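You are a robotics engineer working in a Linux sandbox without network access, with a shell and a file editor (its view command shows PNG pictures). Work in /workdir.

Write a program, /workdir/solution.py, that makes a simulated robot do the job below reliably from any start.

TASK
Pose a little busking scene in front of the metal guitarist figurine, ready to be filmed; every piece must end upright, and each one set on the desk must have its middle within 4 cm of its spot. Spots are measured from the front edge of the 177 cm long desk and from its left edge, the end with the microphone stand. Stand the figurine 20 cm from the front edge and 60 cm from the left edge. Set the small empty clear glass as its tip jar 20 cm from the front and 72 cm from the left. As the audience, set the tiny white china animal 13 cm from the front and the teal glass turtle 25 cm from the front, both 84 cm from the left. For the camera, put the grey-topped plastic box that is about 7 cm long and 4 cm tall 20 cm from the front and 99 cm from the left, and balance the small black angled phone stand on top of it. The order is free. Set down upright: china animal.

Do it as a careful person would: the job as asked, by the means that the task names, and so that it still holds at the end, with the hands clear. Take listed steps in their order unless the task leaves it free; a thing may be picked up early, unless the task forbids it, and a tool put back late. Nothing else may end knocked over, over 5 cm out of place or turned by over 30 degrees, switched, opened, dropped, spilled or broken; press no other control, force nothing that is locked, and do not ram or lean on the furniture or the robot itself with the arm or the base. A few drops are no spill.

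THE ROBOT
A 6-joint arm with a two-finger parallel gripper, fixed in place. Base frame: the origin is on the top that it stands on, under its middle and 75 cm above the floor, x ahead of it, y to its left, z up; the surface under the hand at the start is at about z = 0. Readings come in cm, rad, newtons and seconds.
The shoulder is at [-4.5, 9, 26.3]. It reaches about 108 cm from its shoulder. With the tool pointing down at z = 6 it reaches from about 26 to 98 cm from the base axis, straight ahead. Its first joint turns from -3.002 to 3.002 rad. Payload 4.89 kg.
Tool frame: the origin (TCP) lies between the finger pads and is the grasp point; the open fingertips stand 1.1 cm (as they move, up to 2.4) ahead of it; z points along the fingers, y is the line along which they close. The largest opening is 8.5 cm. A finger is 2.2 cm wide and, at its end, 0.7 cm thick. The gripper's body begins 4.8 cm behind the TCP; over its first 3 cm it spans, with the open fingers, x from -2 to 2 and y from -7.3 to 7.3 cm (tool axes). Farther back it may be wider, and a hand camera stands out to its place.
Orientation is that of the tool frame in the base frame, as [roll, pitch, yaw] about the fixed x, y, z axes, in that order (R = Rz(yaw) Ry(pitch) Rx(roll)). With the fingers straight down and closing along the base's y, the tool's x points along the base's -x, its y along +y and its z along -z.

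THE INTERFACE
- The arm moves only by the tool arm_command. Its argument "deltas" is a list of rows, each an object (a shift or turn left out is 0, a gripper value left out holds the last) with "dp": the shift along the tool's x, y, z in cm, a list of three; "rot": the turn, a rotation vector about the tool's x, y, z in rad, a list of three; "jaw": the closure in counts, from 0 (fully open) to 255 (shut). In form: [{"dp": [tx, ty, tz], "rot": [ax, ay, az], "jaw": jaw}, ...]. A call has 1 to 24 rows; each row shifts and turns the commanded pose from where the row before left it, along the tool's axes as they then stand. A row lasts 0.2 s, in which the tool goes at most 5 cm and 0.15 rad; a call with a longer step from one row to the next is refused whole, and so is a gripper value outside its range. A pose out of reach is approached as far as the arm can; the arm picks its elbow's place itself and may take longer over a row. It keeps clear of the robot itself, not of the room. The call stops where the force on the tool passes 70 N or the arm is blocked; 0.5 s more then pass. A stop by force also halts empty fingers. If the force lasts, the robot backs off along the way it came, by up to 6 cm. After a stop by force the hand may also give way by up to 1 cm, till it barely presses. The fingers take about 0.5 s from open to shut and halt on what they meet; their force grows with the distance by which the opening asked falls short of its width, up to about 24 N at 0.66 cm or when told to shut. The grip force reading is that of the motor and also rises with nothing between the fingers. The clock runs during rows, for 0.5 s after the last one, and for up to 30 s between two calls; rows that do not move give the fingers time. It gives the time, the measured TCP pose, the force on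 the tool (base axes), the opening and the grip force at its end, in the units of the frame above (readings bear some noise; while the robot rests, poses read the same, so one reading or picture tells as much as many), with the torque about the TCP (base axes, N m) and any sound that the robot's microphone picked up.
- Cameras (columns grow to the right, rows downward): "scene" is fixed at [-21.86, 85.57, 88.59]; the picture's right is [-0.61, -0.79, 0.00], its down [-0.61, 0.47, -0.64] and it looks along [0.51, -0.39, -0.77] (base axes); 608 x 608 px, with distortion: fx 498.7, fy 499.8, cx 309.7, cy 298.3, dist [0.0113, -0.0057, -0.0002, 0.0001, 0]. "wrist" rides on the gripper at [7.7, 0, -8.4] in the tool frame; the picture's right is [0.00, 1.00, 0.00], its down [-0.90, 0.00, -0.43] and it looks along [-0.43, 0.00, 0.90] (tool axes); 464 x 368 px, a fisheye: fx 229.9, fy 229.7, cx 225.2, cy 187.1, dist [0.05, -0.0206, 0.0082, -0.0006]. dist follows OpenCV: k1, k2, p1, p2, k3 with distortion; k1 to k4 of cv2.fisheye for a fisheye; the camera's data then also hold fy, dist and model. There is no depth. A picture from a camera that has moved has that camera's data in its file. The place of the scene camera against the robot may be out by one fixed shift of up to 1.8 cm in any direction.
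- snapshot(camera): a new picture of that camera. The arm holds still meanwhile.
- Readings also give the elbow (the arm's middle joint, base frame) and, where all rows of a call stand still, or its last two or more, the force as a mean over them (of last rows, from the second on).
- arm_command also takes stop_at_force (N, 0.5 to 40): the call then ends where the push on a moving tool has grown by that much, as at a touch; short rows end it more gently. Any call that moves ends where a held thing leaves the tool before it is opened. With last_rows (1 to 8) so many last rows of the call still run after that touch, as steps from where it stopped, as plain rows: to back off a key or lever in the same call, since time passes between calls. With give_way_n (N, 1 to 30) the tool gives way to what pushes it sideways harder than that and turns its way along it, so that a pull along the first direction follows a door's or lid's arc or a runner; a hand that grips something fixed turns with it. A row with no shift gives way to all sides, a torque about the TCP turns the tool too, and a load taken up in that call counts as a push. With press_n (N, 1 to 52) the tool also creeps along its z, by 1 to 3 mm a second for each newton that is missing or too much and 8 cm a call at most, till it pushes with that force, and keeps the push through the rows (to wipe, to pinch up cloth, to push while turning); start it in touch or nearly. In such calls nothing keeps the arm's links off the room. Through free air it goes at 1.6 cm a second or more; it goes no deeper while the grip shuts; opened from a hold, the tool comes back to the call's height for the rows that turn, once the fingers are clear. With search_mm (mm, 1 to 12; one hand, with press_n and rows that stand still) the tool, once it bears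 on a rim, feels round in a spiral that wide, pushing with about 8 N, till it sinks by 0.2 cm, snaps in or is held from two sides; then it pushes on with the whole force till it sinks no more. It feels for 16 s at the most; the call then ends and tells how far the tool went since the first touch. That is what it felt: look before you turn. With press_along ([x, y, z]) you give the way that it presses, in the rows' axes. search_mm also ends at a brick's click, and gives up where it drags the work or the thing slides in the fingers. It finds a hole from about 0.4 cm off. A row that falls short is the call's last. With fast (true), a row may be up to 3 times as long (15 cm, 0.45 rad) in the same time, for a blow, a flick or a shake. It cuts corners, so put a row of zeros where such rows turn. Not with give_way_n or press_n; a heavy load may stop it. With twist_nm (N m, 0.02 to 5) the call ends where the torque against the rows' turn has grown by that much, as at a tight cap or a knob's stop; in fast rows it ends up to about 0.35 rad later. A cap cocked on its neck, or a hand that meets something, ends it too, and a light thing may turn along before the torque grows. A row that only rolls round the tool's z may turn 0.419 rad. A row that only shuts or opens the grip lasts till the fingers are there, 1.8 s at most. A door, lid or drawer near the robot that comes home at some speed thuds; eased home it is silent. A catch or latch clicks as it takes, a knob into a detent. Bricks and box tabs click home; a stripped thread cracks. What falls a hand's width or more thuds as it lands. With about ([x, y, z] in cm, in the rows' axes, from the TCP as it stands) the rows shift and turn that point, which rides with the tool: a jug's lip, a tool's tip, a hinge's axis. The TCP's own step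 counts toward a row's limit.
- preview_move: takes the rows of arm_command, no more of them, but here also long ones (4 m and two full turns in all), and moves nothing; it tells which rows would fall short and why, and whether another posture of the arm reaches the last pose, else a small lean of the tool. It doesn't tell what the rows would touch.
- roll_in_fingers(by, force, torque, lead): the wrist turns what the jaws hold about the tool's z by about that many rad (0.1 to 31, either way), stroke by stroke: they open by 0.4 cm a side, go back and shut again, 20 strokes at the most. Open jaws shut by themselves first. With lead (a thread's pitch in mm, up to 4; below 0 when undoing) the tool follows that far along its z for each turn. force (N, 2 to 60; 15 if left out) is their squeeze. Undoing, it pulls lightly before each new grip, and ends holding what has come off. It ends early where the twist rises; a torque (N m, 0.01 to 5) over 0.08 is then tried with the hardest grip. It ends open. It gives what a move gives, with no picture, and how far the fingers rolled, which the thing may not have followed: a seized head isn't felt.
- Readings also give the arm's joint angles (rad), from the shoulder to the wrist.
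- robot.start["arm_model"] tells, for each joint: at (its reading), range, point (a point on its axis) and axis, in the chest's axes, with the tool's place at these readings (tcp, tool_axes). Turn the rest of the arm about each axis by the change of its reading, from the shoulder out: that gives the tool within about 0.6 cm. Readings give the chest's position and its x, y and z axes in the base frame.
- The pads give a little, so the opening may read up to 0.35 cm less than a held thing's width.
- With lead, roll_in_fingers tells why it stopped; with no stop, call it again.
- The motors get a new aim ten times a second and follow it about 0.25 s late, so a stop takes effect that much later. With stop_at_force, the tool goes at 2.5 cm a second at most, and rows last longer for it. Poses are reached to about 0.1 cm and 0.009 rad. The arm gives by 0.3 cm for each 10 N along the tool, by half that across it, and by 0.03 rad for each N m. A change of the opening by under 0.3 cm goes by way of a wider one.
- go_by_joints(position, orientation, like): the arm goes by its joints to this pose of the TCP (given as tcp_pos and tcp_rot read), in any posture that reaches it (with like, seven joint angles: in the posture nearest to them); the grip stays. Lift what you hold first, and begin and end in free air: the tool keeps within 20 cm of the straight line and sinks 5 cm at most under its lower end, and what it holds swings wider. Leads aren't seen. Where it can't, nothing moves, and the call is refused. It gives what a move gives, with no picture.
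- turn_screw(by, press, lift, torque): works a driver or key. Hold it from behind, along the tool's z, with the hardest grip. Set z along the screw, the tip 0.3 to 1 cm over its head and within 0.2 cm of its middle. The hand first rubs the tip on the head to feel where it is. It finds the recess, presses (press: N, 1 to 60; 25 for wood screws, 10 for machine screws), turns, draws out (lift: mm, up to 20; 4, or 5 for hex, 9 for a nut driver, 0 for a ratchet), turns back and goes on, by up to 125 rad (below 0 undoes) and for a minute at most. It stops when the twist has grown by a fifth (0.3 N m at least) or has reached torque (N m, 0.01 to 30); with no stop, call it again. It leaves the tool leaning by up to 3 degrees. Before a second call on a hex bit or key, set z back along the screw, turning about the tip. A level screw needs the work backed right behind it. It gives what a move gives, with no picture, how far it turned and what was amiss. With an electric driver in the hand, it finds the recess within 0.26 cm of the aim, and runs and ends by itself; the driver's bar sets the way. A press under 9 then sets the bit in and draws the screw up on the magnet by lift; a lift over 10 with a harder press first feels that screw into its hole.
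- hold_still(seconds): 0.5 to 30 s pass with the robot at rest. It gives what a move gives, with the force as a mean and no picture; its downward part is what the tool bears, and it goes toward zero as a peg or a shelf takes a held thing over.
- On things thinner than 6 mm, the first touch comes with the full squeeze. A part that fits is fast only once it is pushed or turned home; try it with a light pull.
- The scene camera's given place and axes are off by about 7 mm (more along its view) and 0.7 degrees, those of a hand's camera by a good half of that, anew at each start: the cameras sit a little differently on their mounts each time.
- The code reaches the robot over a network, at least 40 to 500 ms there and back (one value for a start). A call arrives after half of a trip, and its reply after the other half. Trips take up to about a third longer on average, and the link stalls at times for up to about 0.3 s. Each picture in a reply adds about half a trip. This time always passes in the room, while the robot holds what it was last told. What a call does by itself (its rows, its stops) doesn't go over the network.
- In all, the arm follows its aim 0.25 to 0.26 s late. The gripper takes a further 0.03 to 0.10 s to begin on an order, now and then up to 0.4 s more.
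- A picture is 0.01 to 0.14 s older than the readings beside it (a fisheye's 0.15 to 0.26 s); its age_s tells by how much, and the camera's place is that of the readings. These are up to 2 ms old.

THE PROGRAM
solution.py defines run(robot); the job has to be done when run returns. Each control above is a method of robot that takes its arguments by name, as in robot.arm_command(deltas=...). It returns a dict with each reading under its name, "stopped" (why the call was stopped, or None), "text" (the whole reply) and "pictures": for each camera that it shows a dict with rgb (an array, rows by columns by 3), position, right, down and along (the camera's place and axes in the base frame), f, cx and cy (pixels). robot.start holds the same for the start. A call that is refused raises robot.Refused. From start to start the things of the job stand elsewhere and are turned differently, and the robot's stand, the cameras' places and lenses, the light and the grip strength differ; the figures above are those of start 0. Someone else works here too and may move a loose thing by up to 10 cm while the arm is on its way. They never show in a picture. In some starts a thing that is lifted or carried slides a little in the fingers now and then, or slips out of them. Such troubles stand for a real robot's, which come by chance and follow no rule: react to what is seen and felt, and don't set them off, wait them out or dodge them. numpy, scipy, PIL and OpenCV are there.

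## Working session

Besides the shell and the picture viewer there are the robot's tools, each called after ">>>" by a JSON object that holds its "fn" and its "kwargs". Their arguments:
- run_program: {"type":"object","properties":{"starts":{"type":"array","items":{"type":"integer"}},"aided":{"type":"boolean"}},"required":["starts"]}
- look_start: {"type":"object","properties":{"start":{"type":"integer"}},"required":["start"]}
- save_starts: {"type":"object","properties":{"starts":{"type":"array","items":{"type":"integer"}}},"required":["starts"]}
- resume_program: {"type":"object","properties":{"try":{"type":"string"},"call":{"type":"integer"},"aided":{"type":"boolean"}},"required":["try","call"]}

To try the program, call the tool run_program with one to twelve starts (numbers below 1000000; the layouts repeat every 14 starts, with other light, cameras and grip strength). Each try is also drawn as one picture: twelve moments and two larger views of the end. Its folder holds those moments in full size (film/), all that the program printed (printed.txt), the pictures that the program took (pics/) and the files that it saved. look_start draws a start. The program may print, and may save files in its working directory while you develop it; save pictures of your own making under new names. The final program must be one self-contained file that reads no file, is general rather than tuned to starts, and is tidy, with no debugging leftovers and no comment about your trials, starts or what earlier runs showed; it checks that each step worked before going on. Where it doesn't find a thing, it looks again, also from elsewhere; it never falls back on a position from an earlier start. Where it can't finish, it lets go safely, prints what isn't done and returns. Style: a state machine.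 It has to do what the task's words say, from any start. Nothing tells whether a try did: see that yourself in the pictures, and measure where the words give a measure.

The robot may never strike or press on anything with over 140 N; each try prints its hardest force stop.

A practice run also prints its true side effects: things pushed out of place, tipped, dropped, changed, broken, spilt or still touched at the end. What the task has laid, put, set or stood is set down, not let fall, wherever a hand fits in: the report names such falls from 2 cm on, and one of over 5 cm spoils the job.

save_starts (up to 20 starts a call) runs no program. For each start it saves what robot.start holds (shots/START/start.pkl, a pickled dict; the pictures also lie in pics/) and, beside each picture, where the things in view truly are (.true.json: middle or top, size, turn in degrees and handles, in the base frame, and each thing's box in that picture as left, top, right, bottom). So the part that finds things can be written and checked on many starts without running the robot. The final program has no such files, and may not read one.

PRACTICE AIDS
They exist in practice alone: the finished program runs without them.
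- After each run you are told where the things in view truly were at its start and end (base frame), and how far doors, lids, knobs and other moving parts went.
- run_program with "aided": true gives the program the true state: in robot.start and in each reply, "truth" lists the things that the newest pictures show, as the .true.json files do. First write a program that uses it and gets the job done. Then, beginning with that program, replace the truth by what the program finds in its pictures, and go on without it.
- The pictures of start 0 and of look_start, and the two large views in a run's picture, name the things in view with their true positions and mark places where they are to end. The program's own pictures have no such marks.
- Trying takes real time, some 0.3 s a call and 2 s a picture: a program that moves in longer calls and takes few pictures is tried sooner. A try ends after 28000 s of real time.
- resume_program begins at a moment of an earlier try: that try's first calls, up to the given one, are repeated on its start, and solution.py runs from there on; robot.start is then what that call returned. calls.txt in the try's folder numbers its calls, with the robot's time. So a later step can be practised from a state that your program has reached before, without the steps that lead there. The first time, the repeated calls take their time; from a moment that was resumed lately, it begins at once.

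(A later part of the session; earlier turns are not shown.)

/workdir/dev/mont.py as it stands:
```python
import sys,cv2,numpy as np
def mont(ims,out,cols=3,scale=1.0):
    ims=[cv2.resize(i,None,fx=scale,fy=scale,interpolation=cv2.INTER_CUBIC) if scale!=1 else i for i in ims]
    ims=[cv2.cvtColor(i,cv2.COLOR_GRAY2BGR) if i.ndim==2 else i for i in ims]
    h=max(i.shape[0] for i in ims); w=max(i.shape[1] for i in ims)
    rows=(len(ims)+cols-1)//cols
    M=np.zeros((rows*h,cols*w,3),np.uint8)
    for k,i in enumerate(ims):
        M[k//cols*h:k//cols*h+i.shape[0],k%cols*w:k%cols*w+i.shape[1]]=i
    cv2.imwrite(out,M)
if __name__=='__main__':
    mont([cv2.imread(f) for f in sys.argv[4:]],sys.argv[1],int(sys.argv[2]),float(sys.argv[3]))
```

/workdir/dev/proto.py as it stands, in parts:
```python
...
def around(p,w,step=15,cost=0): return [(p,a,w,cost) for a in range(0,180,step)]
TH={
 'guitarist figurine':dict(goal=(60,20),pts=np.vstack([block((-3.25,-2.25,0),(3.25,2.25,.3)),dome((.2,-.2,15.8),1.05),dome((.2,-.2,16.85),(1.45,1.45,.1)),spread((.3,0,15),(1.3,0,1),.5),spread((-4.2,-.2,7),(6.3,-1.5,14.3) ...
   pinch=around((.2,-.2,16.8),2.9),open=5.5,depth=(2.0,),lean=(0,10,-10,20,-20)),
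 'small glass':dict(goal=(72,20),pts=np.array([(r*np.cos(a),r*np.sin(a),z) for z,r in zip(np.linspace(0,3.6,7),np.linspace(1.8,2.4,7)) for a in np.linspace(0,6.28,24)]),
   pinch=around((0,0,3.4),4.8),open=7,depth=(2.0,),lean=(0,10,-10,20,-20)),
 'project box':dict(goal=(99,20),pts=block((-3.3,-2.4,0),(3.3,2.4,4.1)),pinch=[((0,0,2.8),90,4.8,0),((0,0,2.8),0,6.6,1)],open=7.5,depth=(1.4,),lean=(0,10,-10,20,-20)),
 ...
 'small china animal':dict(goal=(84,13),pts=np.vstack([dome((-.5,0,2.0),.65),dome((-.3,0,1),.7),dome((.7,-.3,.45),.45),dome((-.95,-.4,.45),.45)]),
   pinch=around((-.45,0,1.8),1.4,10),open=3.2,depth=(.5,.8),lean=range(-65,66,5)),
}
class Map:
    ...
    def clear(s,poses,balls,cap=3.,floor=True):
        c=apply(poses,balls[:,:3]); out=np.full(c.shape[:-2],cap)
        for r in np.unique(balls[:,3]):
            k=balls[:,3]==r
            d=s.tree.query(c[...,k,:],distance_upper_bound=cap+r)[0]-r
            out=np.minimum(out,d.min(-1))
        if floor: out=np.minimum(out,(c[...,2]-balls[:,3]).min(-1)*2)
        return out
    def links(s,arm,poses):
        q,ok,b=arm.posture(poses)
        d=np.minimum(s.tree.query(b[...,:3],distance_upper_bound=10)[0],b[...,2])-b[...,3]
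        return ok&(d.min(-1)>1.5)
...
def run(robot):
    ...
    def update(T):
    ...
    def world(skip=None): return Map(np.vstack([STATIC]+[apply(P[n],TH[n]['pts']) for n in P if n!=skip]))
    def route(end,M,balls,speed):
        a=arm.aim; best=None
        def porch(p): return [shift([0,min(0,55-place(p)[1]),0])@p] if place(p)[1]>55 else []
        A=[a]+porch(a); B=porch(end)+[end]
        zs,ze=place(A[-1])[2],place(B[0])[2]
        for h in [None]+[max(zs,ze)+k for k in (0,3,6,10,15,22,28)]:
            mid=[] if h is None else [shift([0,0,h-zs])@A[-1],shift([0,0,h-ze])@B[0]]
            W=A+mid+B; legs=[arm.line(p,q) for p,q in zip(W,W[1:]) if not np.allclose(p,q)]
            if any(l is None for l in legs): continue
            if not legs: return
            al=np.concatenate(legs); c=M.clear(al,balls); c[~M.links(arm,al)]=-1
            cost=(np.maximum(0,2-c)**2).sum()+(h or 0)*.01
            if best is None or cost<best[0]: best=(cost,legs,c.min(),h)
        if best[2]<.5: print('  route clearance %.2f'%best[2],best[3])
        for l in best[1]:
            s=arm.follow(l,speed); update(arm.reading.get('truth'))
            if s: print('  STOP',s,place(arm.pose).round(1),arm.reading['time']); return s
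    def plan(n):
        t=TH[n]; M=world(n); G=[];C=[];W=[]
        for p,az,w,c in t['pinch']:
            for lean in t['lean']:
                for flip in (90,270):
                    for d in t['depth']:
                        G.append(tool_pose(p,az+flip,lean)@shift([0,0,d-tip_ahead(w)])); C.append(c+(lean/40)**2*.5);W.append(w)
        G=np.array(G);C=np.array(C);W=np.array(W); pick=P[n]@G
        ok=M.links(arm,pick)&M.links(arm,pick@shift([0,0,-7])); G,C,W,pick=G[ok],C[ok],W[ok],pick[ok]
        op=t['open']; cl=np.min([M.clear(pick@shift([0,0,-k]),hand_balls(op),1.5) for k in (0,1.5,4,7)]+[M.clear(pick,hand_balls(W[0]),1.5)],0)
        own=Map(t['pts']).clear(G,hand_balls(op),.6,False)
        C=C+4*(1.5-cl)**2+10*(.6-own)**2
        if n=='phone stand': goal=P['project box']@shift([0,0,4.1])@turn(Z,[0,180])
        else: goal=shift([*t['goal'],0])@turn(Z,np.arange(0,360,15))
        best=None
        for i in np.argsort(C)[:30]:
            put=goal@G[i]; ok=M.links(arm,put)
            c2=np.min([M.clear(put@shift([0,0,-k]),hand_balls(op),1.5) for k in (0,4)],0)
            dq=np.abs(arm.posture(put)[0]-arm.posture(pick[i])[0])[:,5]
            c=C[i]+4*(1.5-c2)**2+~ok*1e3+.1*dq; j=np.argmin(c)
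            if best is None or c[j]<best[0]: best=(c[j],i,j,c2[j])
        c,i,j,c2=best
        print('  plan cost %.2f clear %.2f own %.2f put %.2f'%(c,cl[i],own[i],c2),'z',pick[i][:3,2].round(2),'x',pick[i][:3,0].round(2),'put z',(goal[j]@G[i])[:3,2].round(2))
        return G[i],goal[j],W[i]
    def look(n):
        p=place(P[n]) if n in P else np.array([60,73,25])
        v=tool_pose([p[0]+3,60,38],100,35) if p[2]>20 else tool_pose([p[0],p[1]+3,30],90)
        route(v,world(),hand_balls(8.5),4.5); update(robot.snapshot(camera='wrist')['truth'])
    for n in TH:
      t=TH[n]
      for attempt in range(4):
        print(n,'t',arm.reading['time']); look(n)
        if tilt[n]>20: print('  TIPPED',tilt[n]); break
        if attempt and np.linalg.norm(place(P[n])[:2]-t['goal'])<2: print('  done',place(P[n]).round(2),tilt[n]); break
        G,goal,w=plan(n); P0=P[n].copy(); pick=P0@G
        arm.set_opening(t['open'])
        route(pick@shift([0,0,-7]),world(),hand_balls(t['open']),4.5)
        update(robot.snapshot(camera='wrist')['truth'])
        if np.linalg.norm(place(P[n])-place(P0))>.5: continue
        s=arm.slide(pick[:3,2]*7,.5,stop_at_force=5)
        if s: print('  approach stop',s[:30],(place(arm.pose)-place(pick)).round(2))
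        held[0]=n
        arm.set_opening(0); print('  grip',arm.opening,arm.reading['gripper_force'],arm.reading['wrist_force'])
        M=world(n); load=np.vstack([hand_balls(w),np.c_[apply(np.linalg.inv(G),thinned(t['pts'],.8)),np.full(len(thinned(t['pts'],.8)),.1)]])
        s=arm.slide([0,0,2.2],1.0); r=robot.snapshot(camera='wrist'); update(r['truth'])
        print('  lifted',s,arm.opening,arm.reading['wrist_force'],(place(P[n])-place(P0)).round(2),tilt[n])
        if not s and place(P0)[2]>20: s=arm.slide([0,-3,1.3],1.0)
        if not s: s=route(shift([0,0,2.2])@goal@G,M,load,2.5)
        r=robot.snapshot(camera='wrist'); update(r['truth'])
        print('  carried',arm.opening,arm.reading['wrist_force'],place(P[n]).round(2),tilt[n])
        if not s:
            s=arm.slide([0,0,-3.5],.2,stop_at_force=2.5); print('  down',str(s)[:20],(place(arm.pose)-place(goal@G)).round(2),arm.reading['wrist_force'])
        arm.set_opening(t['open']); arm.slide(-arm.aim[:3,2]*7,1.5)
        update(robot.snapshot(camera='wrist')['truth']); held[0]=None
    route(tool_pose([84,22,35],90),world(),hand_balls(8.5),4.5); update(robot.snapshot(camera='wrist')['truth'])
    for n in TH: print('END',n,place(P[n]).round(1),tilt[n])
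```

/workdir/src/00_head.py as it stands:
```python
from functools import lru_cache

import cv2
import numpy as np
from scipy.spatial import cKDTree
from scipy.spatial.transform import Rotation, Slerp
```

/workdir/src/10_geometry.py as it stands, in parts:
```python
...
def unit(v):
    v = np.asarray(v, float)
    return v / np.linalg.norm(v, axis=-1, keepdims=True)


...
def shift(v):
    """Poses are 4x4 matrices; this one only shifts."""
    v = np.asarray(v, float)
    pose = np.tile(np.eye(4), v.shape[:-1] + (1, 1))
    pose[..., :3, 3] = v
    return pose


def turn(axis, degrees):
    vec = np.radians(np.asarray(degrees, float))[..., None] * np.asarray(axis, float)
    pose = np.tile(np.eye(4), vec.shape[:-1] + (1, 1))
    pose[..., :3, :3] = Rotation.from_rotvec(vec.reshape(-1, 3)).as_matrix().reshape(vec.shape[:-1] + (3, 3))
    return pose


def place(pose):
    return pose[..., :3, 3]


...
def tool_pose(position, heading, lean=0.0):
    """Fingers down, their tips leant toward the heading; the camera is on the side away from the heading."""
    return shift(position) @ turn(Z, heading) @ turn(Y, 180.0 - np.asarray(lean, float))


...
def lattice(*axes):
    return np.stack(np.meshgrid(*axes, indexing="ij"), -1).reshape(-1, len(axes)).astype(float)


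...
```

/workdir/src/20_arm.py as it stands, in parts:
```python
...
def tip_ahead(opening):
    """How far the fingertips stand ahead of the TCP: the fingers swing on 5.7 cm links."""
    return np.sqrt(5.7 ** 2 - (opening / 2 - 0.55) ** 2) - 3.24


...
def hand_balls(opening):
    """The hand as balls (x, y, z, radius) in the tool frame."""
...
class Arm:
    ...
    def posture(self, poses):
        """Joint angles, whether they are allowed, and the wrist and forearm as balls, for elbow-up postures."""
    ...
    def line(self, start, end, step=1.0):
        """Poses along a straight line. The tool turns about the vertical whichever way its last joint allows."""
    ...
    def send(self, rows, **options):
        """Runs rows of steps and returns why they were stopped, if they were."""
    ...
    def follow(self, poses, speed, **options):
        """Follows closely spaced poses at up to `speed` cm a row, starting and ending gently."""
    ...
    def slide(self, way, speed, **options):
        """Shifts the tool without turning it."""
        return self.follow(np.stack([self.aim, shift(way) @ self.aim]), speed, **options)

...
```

```bash
cd /workdir
python3 - <<'E'
s=open('dev/proto.py').read()
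s=s.replace("""    for n in TH:
      t=TH[n]
""","""    LOG=[]
    def snap(tag,cam='wrist'):
        r=robot.snapshot(camera=cam); update(r['truth']); LOG.append(dict(tag=tag,pic=r['pictures'][cam],P=dict(P),tilt=dict(tilt),pose=arm.pose,opening=arm.opening,frame=arm.frame))
        return r
    def view(eye,target,tag):
        hl=lattice(np.arange(0,360,15),np.arange(-60,61,10)); T=tool_pose([0,0,0],hl[:,0],hl[:,1])
        T=shift(np.array(eye)-T[:,:3,:3]@[7.7,0,-8.4])@T
        d=T[:,:3,:3].transpose(0,2,1)@unit(np.array(target)-np.array(eye,float))
        off=np.degrees(np.arccos(d@[-np.sin(.15),0,np.cos(.15)]))
        M=world(); q=arm.posture(T)[0]; q0=arm.posture(arm.aim)[0]
        c=(off/15)**2+np.abs(q-q0)[:,3:].sum(1)*1.0+(4-M.clear(T,hand_balls(8.5),4))**2+~M.links(arm,T)*1e3
        i=np.argmin(c); route(T[i],M,hand_balls(8.5),4.5); arm.send([{}]); snap(tag)
    a=arm.aim
    for k in (100,-100):
        l=arm.line(arm.aim,a@turn(Z,k))
        if l is not None: arm.follow(l,4.5); snap('spin')
    for e,t in (((102,6,42),(94,18,0)),((80,6,42),(80,18,0)),((58,6,42),(64,18,0)),((42,12,45),(25,12,0)),((58,40,42),(66,28,0)),((80,40,42),(80,28,0)),((102,40,42),(94,28,0))): view(e,t,'desk')
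    view((88,50,52),(80,75,26),'far'); view((68,50,52),(66,75,26),'far')
    for u in (96,88,80,72,64,56): view((u,66,50),(u-2,75,26),'shelfA')
    for u in (52,60,68,76,84,92): view((u,59,43),(u-1,75,26),'shelfB')
    for n in TH:
      t=TH[n]
""")
s=s.replace("update(robot.snapshot(camera='wrist')['truth'])\n    for n in TH:\n      t","snap('look '+n)\n    for n in TH:\n      t")
s=s.replace("""        route(v,world(),hand_balls(8.5),4.5); update(robot.snapshot(camera='wrist')['truth'])""","""        route(v,world(),hand_balls(8.5),4.5); snap('look '+n)""")
s=s.replace("""        update(robot.snapshot(camera='wrist')['truth'])
        if np.linalg""","""        snap('pre '+n)
        if np.linalg""")
s=s.replace("r=robot.snapshot(camera='wrist'); update(r['truth'])\n        print('  lifted'","snap('lift '+n)\n        print('  lifted'")
s=s.replace("r=robot.snapshot(camera='wrist'); update(r['truth'])\n        print('  carried'","snap('carried '+n)\n        print('  carried'")
s=s.replace("update(robot.snapshot(camera='wrist')['truth']); held[0]=None","snap('left '+n); held[0]=None")
s=s.replace("    for n in TH: print('END'","    pickle.dump(LOG,open('log.pkl','wb'))\n    for n in TH: print('END'")
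s=s.replace("print(n,'t',arm.reading['time']); look(n)\n","print(n,'t',arm.reading['time'])\n        if attempt and (tilt[n]>20 or np.linalg.norm(place(P[n])[:2]-t['goal'])>2): look(n)\n")
s=s.replace("""pinch=around((-.45,0,1.8),1.4,10),open=3.2,depth=(.5,.8),lean=range(-65,66,5))""","""pinch=around((-.45,0,1.8),1.4,6),open=2.5,depth=(.5,.8),lean=[k*s for k in range(25,60,5) for s in (1,-1)],dx=(-.45,0,.45))""")
s=s.replace("""                    for d in t['depth']:
                        G.append(tool_pose(p,az+flip,lean)@shift([0,0,d-tip_ahead(w)])); C.append(c+(lean/40)**2*.5);W.append(w)""","""                    T=tool_pose(p,az+flip,lean)
                    for d in t['depth']:
                      for dx in t.get('dx',(0,)):
                        G.append(T@shift([dx,0,d-tip_ahead(w)])); C.append(c+((lean/40)**2*.5 if w>2 else 0));W.append(w)""")
s=s.replace("s=arm.slide(pick[:3,2]*7,.5,stop_at_force=5)","arm.slide(pick[:3,2]*3,2.); s=arm.slide(pick[:3,2]*4,.5,stop_at_force=5)")
s=s.replace("s=arm.slide([0,0,-3.5],.2,stop_at_force=2.5)","s=arm.slide([0,0,-3.5],.3,stop_at_force=2.5)")
s=s.replace("route(shift([0,0,2.2])@goal@G,M,load,2.5)","route(shift([0,0,2.2])@goal@G,M,load,3.5)")
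s=s.replace("cost=(np.maximum(0,2-c)**2).sum()+(h or 0)*.01","cost=(np.maximum(0,1.5-c)**2).sum()+(h or 0)*.1")
open('dev/proto.py','w').write(s)
E
cat src/00_head.py src/10_geometry.py src/20_arm.py dev/proto.py > solution.py; python3 -m py_compile solution.py
```

```text
(no output)
```

>>> {"fn": "run_program", "kwargs": {"starts": [1,2,6], "aided": true}}

```text
start 1: the program crashed; ended at 336 s after 189 calls; force stops 0; side effects: eraser tipped; eraser was pushed out of place; picture: runs/008_start1/film.png
truly, at the start (base frame, cm): guitarist figurine middle [12.7, 66.7, 8.9], turned 131.0 degrees; desk front strip top [0.5, 50.0, 0.0], turned -90.0 degrees; small glass middle [7.6, 47.2, 1.8], turned 15.0 degrees; small china animal middle [59.0, 77.0, 26.7], turned -90.0 degrees; project box middle [20.0, 36.0, 2.1], turned -90.0 degrees; phone stand middle [21.6, 43.8, 3.3], turned -79.0 degrees; teal glass turtle middle [61.4, 53.8, 26.8], turned -78.0 degrees; orange lip balm middle [58.8, 45.9, 26.6], turned 22.0 degrees; baseball middle [60.3, 40.4, 27.9], turned -30.0 degrees; finned heat sink middle [58.6, 46.0, 25.0], turned -90.0 degrees
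truly, at the end (base frame, cm): guitarist figurine middle [4.8, 77.9, 8.9], turned 142.0 degrees; desk front strip top [0.5, 50.0, 0.0], turned -90.0 degrees; small glass middle [5.9, 64.9, 1.8], turned 14.0 degrees; small china animal middle [59.0, 77.0, 26.7], turned -90.0 degrees; project box middle [6.2, 37.9, 2.1], turned -74.0 degrees; phone stand middle [6.2, 37.8, 7.4], turned -74.0 degrees; teal glass turtle middle [50.1, 38.3, 2.9], turned 87.0 degrees; baseball middle [60.3, 40.4, 27.9], turned -30.0 degrees; orange lip balm middle [58.8, 45.7, 26.6], turned 21.0 degrees; finned heat sink middle [58.5, 45.8, 25.0], turned -90.0 degrees; dark wooden turtle middle [66.7, 44.8, 27.2], turned 96.0 degrees; monitor power button middle [62.8, 58.5, 33.1], slid to -0.0 (shut 0.0, open 0.2); charger cable plug middle [58.4, 54.5, 11.3], turned -93.0 degrees; rubber ring middle [64.5, 13.0, 24.5], turned -90.0 degrees; marble jar middle [62.2, 44.4, 6.0], turned -90.0 degrees; f seven key middle [43.3, 36.9, 2.9], slid to -0.0 (shut 0.0, open 0.4)
truly, parts that move: mute button slides from 0 (shut) to 3 (open) mm: -0 at the start, -0 to -0 on the way, -0 at the end; microphone pole slides from 0 (shut) to 60 (open) mm: -0 at the start, -0 to -0 on the way, -0 at the end; left control key slides from 0 (shut) to 4 (open) mm: -0 at the start, -0 to -0 on the way, -0 at the end; system key slides from 0 (shut) to 4 (open) mm: -0 at the start, -0 to -0 on the way, -0 at the end; left alt key slides from 0 (shut) to 4 (open) mm: -0 at the start, -0 to -0 on the way, -0 at the end; left shift key slides from 0 (shut) to 4 (open) mm: -0 at the start, -0 to -0 on the way, -0 at the end; z key slides from 0 (shut) to 4 (open) mm: -0 at the start, -0 to -0 on the way, -0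 at the end; caps lock key slides from 0 (shut) to 4 (open) mm: -0 at the start, -0 to -0 on the way, -0 at the end
d thing left the tool; the commanded pose is now the measured one [78.6 20.7  5.7] 200.1
  carried 0.01 [0.3, -0.1, 0.2] [84.9 21.5  0. ] 0
small glass t 203.8
  plan cost 0.01 clear 1.50 own 0.60 put 1.50 z [ 0. -0. -1.] x [-0.48  0.87 -0.  ] put z [ 0. -0. -1.]
  grip 4.76 39.1 [-0.5, -0.2, 0.6]
  lifted None 4.76 [-0.7, 0.5, -1.0] [ 0.  -0.1  2.2] 0
  carried 4.76 [0.1, 0.4, -1.6] [72. 20.  2.] 0
  down stopped in row 9: th [ 0.05 -0.02  0.15] [-0.6, -0.6, 1.3]
small glass t 238.8
  done [72.1 19.9  0. ] 0
project box t 238.8
  plan cost 0.01 clear 1.50 own 0.60 put 1.50 z [ 0. -0. -1.] x [-1.  0. -0.] put z [ 0.  0. -1.]
  grip 4.76 39.1 [0.4, -0.4, 3.6]
  lifted None 4.76 [0.8, -0.2, -0.3] [0.  0.2 2.1] 0
  route clearance 0.31 None
  carried 4.76 [0.1, 0.0, -0.9] [99.  20.3  2.2] 0
  down stopped in row 9: th [0.01 0.23 0.29] [0.8, 0.2, 1.8]
project box t 268.1
  done [99.1 20.2  0. ] 0
phone stand t 268.1
  plan cost 0.02 clear 1.50 own 0.60 put 1.50 z [-0. -0. -1.] x [ 0.98  0.19 -0.  ] put z [-0. -0. -1.]
  grip 4.01 38.5 [-0.9, 0.4, 0.1]
  lifted None 4.01 [-0.1, -0.6, -0.7] [0. 0. 2.] 0
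  carried 4.01 [-0.4, -0.5, 0.5] [99.1 20.2  6.3] 0
  down stopped in row 9: th [ 0.01 -0.03  0.15] [-1.2, -0.3, 0.2]
phone stand t 293.5
  done [99.2 20.2  4.1] 0
teal glass turtle t 293.5
  plan cost 5.17 clear 0.39 own 0.60 put 1.50 z [-0.25 -0.05 -0.97] x [-0.94 -0.2   0.26] put z [-0.18 -0.18 -0.97]
  route clearance 0.39 None
  grip 7.08 39.1 [0.4, 0.6, 0.8]
  lifted None 6.07 [-0.1, -2.5, 3.5] [-0.2   0.08  0.  ] 0
  route clearance -0.13 None
  STOP stopped in row 4: the held thing left the tool; the commanded pose is now the measured one [82.5 71.  31.4] 317.4
  carried 0.04 [0.4, -0.1, 0.2] [84.7 63.8  0.7] 109
teal glass turtle t 325.5
Traceback (most recent call last):
  File "solution.py", line 366, in run
    G,goal,w=plan(n); P0=P[n].copy(); pick=P0@G
             ~~~~^^^
  File "solution.py", line 320, in plan
    op=t['open']; cl=np.min([M.clear(pick@shift([0,0,-k]),hand_balls(op),1.5) for k in (0,1.5,4,7)]+[M.clear(pick,hand_balls(W[0]),1.5)],0)
                                                                                                                             ~^^^
IndexError: index 0 is out of bounds for axis 0 with size 0

start 2: the program crashed; ended at 330 s after 189 calls; force stops 1, the hardest at 93 N; side effects: none; picture: runs/008_start2/film.png
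truly, at the start (base frame, cm): guitarist figurine middle [52.4, 35.3, 8.9], turned 72.0 degrees; desk front strip top [32.2, 31.5, 0.0], turned -135.0 degrees; small glass middle [36.9, 27.2, 1.8], turned -119.0 degrees; small china animal middle [99.1, 16.9, 26.7], turned -42.0 degrees; project box middle [37.2, 9.8, 2.1], turned -143.0 degrees; phone stand middle [44.0, 15.0, 3.3], turned -105.0 degrees; teal glass turtle middle [77.9, -8.9, 26.8], turned -123.0 degrees; grey eraser middle [79.1, -1.5, 24.7], turned -129.0 degrees; monitor power button middle [82.2, -6.5, 33.1], slid to -0.0 (shut 0.0, open 0.2); orange lip balm middle [70.5, -12.7, 26.6], turned -23.0 degrees
truly, at the end (base frame, cm): guitarist figurine middle [55.6, 47.9, 8.9], turned 81.0 degrees; desk front strip top [32.2, 31.5, 0.0], turned -135.0 degrees; small glass middle [46.7, 38.2, 1.8], turned -104.0 degrees; small china animal middle [33.3, 35.0, 1.3], turned -23.0 degrees; project box middle [27.6, 19.0, 2.1], turned -120.0 degrees; phone stand middle [27.6, 19.0, 7.4], turned -120.0 degrees; teal glass turtle middle [41.9, 25.2, 2.6], turned -90.0 degrees; stubby screwdriver middle [31.1, 2.8, 1.7], turned -25.0 degrees; jack plug middle [60.3, 30.5, 0.5], turned -136.0 degrees; left control key middle [55.1, 10.6, 2.5], slid to -0.0 (shut 0.0, open 0.4); system key middle [53.7, 8.8, 2.5], slid to -0.0 (shut 0.0, open 0.4); left alt key middle [52.2, 6.9, 2.5], slid to -0.0 (shut 0.0, open 0.4); red wire middle [58.3, 14.1, 1.2]; left shift key middle [56.0, 8.7, 2.6], slid to -0.0 (shut 0.0, open 0.4); z key middle [54.1, 6.3, 2.5], slid to -0.0 (shut 0.0, open 0.4); space key middle [47.8, 1.3, 2.5], slid to -0.0 (shut 0.0, open 0.4)
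truly, parts that move: monitor power button slides from 0 (shut) to 2 (open) mm: -0 at the start, -0 to -0 on the way, -0 at the end; left control key slides from 0 (shut) to 4 (open) mm: -0 at the start, -0 to -0 on the way, -0 at the end; system key slides from 0 (shut) to 4 (open) mm: -0 at the start, -0 to -0 on the way, -0 at the end; left shift key slides from 0 (shut) to 4 (open) mm: -0 at the start, -0 to -0 on the way, -0 at the end; left alt key slides from 0 (shut) to 4 (open) mm: -0 at the start, -0 to -0 on the way, -0 at the end; microphone turns from -25 (shut) to 25 (open) degrees: 0 at the start, -0.2 to 0 on the way, -0.2 at the end; head thumb screw turns from 0 (shut) to 180 (open) degrees: 0 at the start, 0 to 0 on the way, 0 at the end; microphone pole slides from 0 (shut) to 60 (open) mm: -0 at the start, -0 to -0 on the way, -0 at the end
-1.4] [72.08 19.94  2.2 ] 0
  down stopped in row 9: th [0.04 0.   0.13] [-0.5, -0.2, 0.8]
small glass t 196.9
  done [72.01 20.02  0.  ] 0
project box t 196.9
  plan cost 0.03 clear 1.50 own 0.60 put 1.50 z [ 0.17 -0.02 -0.98] x [-0.98  0.14 -0.17] put z [ 0.17  0.04 -0.98]
  MOVED phone stand [90.3 34.5  0. ] [94.5 26.9  0. ] 0 t 209.1
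  grip 4.76 33.6 [-4.7, 3.0, 26.6]
  lifted None 4.76 [0.9, -0.1, -1.4] [0.07 0.07 2.1 ] 0
  carried 4.76 [0.2, 0.3, -0.7] [99.09 20.09  2.1 ] 0
  down stopped in row 9: th [-0.04  0.07  0.08] [-0.3, 0.1, -0.9]
project box t 232.5
  done [99.09 20.09  0.  ] 0
phone stand t 232.5
  plan cost 1.23 clear 0.96 own 0.60 put 1.50 z [ 0.15  0.08 -0.98] x [0.87 0.46 0.17] put z [ 0.17  0.04 -0.98]
  grip 3.98 32.7 [0.9, 0.1, -0.9]
  lifted None 3.98 [-0.6, -0.5, -0.4] [0.  0.  2.2] 0
  carried 3.98 [-0.4, 0.4, -0.3] [99.09 20.09  6.3 ] 0
  down stopped in row 9: th [ 0.03 -0.01  0.1 ] [0.3, -1.1, 0.1]
phone stand t 260.5
  done [99.09 20.09  4.1 ] 0
teal glass turtle t 260.5
  plan cost 4.94 clear 0.42 own 0.60 put 1.50 z [-0.25 -0.05 -0.97] x [-0.94 -0.2   0.26] put z [-0.18 -0.18 -0.97]
  route clearance 0.42 None
  grip 6.95 32.4 [-2.5, -0.1, 0.6]
  lifted None 6.95 [-0.1, 0.5, -2.6] [0.  0.  2.2] 0
  route clearance -0.08 None
  carried 6.95 [0.6, 0.1, -3.6] [83.89 24.97  2.1 ] 0
  down stopped in row 9: th [0.04 0.16 0.12] [-0.2, 0.3, -2.6]
teal glass turtle t 295.9
  done [83.82 25.04  0.  ] 0
small china animal t 295.9
  plan cost 3.71 clear 0.57 own 0.59 put 1.26 z [-0.45  0.23 -0.87] x [ 0.77 -0.39 -0.5 ] put z [-0.48  0.13 -0.87]
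  grip 1.59 32.3 [-0.5, -1.7, 2.8]
  lifted None 1.56 [1.1, 0.1, 0.1] [-0.14  0.    1.9 ] 6
  carried 1.56 [0.2, 0.1, -0.5] [83.75 12.94  1.9 ] 7
  down stopped in row 9: th [-0.    0.05  0.25] [-0.4, 1.1, 1.1]
small china animal t 329.9
  done [83.75 12.8  -0.1 ] 3
Traceback (most recent call last):
  File "solution.py", line 386, in run
    route(tool_pose([84,22,35],90),world(),hand_balls(8.5),4.5); update(robot.snapshot(camera='wrist')['truth'])
    ~~~~~^^^^^^^^^^^^^^^^^^^^^^^^^^^^^^^^^^^^^^^^^^^^^^^^^^^^^^
  File "solution.py", line 305, in route
    if best[2]<.5: print('  route clearance %.2f'%best[2],best[3])
       ~~~~^^^
TypeError: 'NoneType' object is not subscriptable

start 6: the program crashed; ended at 377 s after 185 calls; force stops 0; side effects: white mouse tipped; white mouse was dropped, not set down; small china animal was let fall 24 cm into its place; picture: runs/008_start6/film.png
truly, at the start (base frame, cm): guitarist figurine middle [56.9, -13.2, 8.9], turned -169.0 degrees; desk front strip top [50.0, -0.5, 0.0], turned 180.0 degrees; small glass middle [43.3, 2.9, 1.8], turned 135.0 degrees; small china animal middle [86.3, -61.8, 26.7], turned 29.0 degrees; project box middle [36.0, -20.0, 2.1], turned 180.0 degrees; phone stand middle [48.4, -23.3, 3.3], turned 84.0 degrees; teal glass turtle middle [53.7, -61.5, 26.8], turned -168.0 degrees
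truly, at the end (base frame, cm): guitarist figurine middle [75.8, -6.3, 8.9], turned -159.0 degrees; desk front strip top [50.0, -0.5, 0.0], turned 180.0 degrees; small glass middle [64.8, -6.0, 1.8], turned 135.0 degrees; small china animal middle [107.8, -74.2, 0.5], turned -140.0 degrees; project box middle [38.0, -5.9, 2.1], turned -165.0 degrees; phone stand middle [38.0, -6.0, 7.4], turned -165.0 degrees; teal glass turtle middle [52.2, -11.7, 2.6], turned -135.0 degrees; stubby screwdriver middle [29.0, -20.0, 1.7], turned -70.0 degrees; jack plug middle [69.2, -21.1, 0.5], turned 179.0 degrees; left control key middle [51.5, -31.5, 2.5], slid to -0.0 (shut 0.0, open 0.4); system key middle [49.1, -31.8, 2.5], slid to -0.0 (shut 0.0, open 0.4); left alt key middle [46.8, -32.1, 2.5], slid to -0.0 (shut 0.0, open 0.4); red wire middle [56.2, -31.3, 1.2]; pen middle [20.0, -21.0, 0.5], turned -110.0 degrees; left shift key middle [50.8, -33.5, 2.6], slid to -0.0 (shut 0.0, open 0.4); space key middle [39.7, -32.9, 2.5], slid to -0.0 (shut 0.0, open 0.4)
truly, parts that move: mute button slides from 0 (shut) to 3 (open) mm: -0 at the start, -0 to -0 on the way, -0 at the end; microphone pole slides from 0 (shut) to 60 (open) mm: -0 at the start, -0 to -0 on the way, -0 at the end; left control key slides from 0 (shut) to 4 (open) mm: -0 at the start, -0 to -0 on the way, -0 at the end; system key slides from 0 (shut) to 4 (open) mm: -0 at the start, -0 to -0 on the way, -0 at the end; left shift key slides from 0 (shut) to 4 (open) mm: -0 at the start, -0 to -0 on the way, -0 at the end; left alt key slides from 0 (shut) to 4 (open) mm: -0 at the start, -0 to -0 on the way, -0 at the end; z key slides from 0 (shut) to 4 (open) mm: -0 at the start, -0 to -0 on the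 way, -0 at the end; caps lock key slides from 0 (shut) to 4 (open) mm: -0 at the start, -0 to -0 on the way, -0 at the end
77 [1.3, -0.9, -0.7] [72.1 20.1  2.1] 0
  down stopped in row 9: th [0.13 0.09 0.01] [0.0, -0.2, 0.1]
small glass t 239.4
  done [72.2 20.   0. ] 0
project box t 239.4
  plan cost 0.04 clear 1.50 own 0.60 put 1.50 z [ 0.17 -0.   -0.98] x [-0.98  0.   -0.17] put z [ 0.17  0.04 -0.98]
  grip 4.77 42.1 [-0.6, -0.2, 3.8]
  lifted None 4.77 [0.4, -0.3, -0.3] [ 0.  -0.1  2.1] 0
  route clearance 0.31 None
  carried 4.77 [0.4, 0.3, -0.9] [99. 20.  2.] 0
  down stopped in row 9: th [-0.01 -0.09  0.27] [-0.5, 0.6, 2.6]
project box t 272.6
  done [99.  19.9  0. ] 0
phone stand t 272.6
  plan cost 0.17 clear 1.50 own 0.60 put 1.50 z [ 0.  0. -1.] x [-0.1  -0.99 -0.  ] put z [-0. -0. -1.]
  grip 4.0 41.5 [0.0, 0.4, 3.4]
  lifted None 4.0 [-0.8, -0.2, 0.4] [0.  0.  2.1] 0
  carried 4.0 [-0.2, 0.3, -0.6] [99.  20.   6.3] 1
  down stopped in row 9: th [-0.08  0.04  0.05] [-0.3, -0.2, 0.1]
phone stand t 301.4
  done [99.  20.   4.1] 0
teal glass turtle t 301.4
  plan cost 5.33 clear 0.39 own 0.60 put 1.50 z [-0.41 -0.09 -0.91] x [ 0.89  0.19 -0.42] put z [-0.3  -0.3  -0.91]
  grip 6.96 41.3 [1.1, -1.6, 1.6]
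  lifted None 6.96 [-0.8, -0.1, -2.9] [-0.1  0.1  2.1] 0
  carried 6.96 [-0.4, 0.5, -3.0] [84.02 24.92  2.1 ] 1
  down stopped in row 9: th [ 0.1  -0.01  0.04] [-0.3, -0.1, -3.7]
teal glass turtle t 338.0
  done [84.02 24.92  0.  ] 0
small china animal t 338.0
  plan cost 5.34 clear 0.38 own 0.43 put 1.50 z [-0.41  0.58 -0.71] x [ 0.41 -0.58 -0.71] put z [-0.65  0.29 -0.71]
  grip 0.0 32.9 [-0.2, 0.1, 0.4]
  lifted None 0.0 [0.0, 0.8, 0.6] [-21.5  12.4 -26.4] 105
  carried 0.0 [0.5, -0.6, 0.2] [29.2 88.2 -1.1] 105
  down stopped in row 13: t [ 0.01 -0.09 -1.03] [1.2, -0.4, 0.9]
small china animal t 376.5
Traceback (most recent call last):
  File "solution.py", line 363, in run
    if attempt and (tilt[n]>20 or np.linalg.norm(place(P[n])[:2]-t['goal'])>2): look(n)
                                                                                ~~~~^^^
  File "solution.py", line 338, in look
    route(v,world(),hand_balls(8.5),4.5); snap('look '+n)
    ~~~~~^^^^^^^^^^^^^^^^^^^^^^^^^^^^^^^
  File "solution.py", line 305, in route
    if best[2]<.5: print('  route clearance %.2f'%best[2],best[3])
       ~~~~^^^
TypeError: 'NoneType' object is not subscriptable
```

```bash
cd /workdir; ls runs; grep -hE "MOVED|STOP|TIPPED|stop |END|Error|held" runs/00[89]*/printed.txt runs/01*/printed.txt | cut -c1-160
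```

```text
002_start6
003_start0
004_start0
005_start0
006_start0
007_start0
008_start1
008_start2
008_start6
  STOP stopped in row 8: the held thing left the tool; the commanded pose is now the measured one [78.6 20.7  5.7] 200.1
  STOP stopped in row 4: the held thing left the tool; the commanded pose is now the measured one [82.5 71.  31.4] 317.4
IndexError: index 0 is out of bounds for axis 0 with size 0
  STOP stopped in row 11: the force on the tool passed its limit at 93 N (the readings are from after the stop); the commanded pose is now the measured one [88.
  MOVED phone stand [90.3 34.5  0. ] [94.5 26.9  0. ] 0 t 209.1
TypeError: 'NoneType' object is not subscriptable
TypeError: 'NoneType' object is not subscriptablegrep: runs/01*/printed.txt: No such file or directory
```

```bash
cd /workdir; head -12 runs/008_start2/printed.txt | cut -c1-260; echo; head -16 runs/008_start1/printed.txt | cut -c1-200; for s in 1 2 6; do ls runs/008_start$s/pics/*wrist.png | wc -l; done
f1=($(ls runs/008_start1/pics/*wrist.png)); f2=($(ls runs/008_start2/pics/*wrist.png)); f6=($(ls runs/008_start6/pics/*wrist.png));  python3 dev/mont.py pics/a.png 4 1 ${f1[@]: -5:3} ${f2[33]} ${f6[@]: -4:2} ${f2[@]: -4:2}
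```

```text
  STOP stopped in row 11: the force on the tool passed its limit at 93 N (the readings are from after the stop); the commanded pose is now the measured one [88.4 77.  40.5] 49.8
  route clearance 0.43 None
guitarist figurine t 148.5
  plan cost 0.00 clear 1.50 own 0.60 put 1.50 z [-0. -0. -1.] x [ 1.   0.1 -0. ] put z [-0. -0. -1.]
  grip 2.74 32.6 [0.3, 0.6, -0.2]
  lifted None 2.74 [0.1, -0.3, -2.4] [-0.07  0.21  2.1 ] 2
  carried 2.74 [0.6, -0.7, -2.9] [59.86 20.5   2.  ] 2
  down stopped in row 9: th [-0.54  0.43  0.1 ] [-1.1, 0.1, -2.1]
guitarist figurine t 173.3
  done [60.   20.22  0.  ] 0
small glass t 173.3
  plan cost 0.01 clear 1.50 own 0.60 put 1.50 z [ 0. -0. -1.] x [-0.52  0.86 -0.  ] put z [ 0. -0. -1.]

guitarist figurine t 149.3
  plan cost 0.00 clear 1.50 own 0.60 put 1.50 z [ 0.  0. -1.] x [-0.82 -0.57 -0.  ] put z [ 0.  0. -1.]
  grip 2.76 39.2 [0.1, 0.1, 0.4]
  lifted None 2.76 [0.2, 0.0, -3.3] [0.  0.1 2.1] 0
  carried 2.76 [0.2, 1.0, -3.2] [59.99 19.86  2.  ] 0
  down stopped in row 9: th [-0.18 -0.51  0.02] [0.1, -0.6, -3.6]
guitarist figurine t 178.7
  done [59.99 19.86  0.  ] 0
small glass t 178.7
  plan cost 0.01 clear 1.50 own 0.60 put 1.50 z [ 0. -0. -1.] x [-0.5   0.87 -0.  ] put z [ 0. -0. -1.]
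  grip 4.74 38.1 [0.2, 0.0, 0.5]
  lifted None 4.74 [0.6, 0.6, -0.9] [0.1 0.  2.1] 0
  STOP stopped in row 8: the held thing left the tool; the commanded pose is now the measured one [78.6 20.7  5.7] 200.1
  carried 0.01 [0.3, -0.1, 0.2] [84.9 21.5  0. ] 0
small glass t 203.8
  plan cost 0.01 clear 1.50 own 0.60 put 1.50 z [ 0. -0. -1.] x [-0.48  0.87 -0.  ] put z [ 0. -0. -1.]
50
48
48
```

View /workdir/pics/a.png

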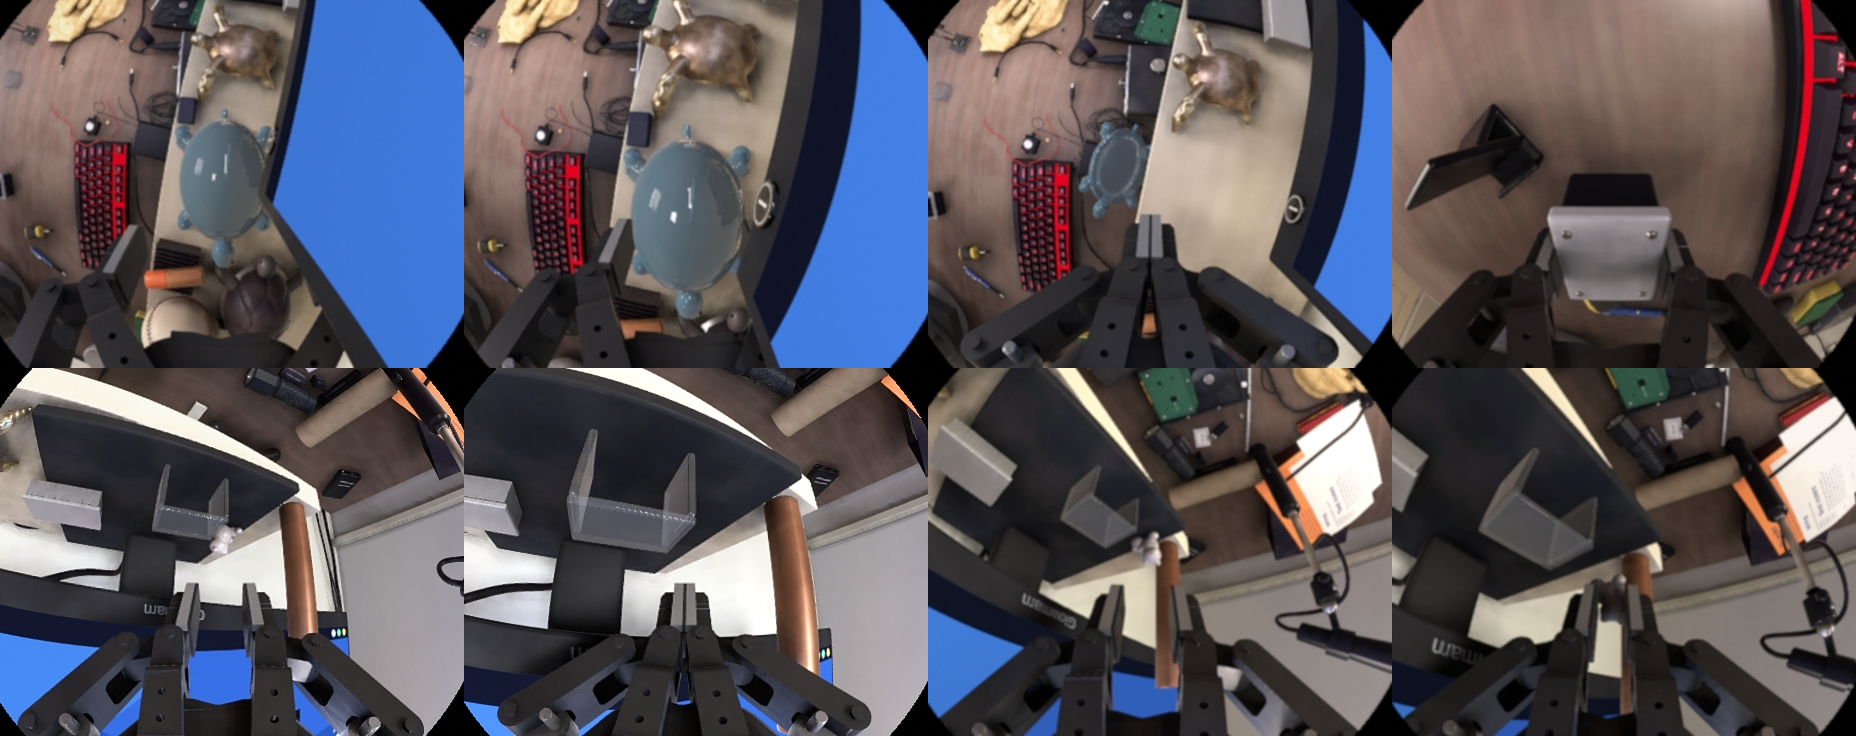

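```bash
cd /workdir
f=($(ls runs/008_start6/pics/*wrist.png)); python3 dev/mont.py pics/a.png 4 1 ${f[@]:1:11} ${f[13]} ${f[16]} ${f[17]} ${f[18]} ${f[22]}
```

```text
(no output)
```

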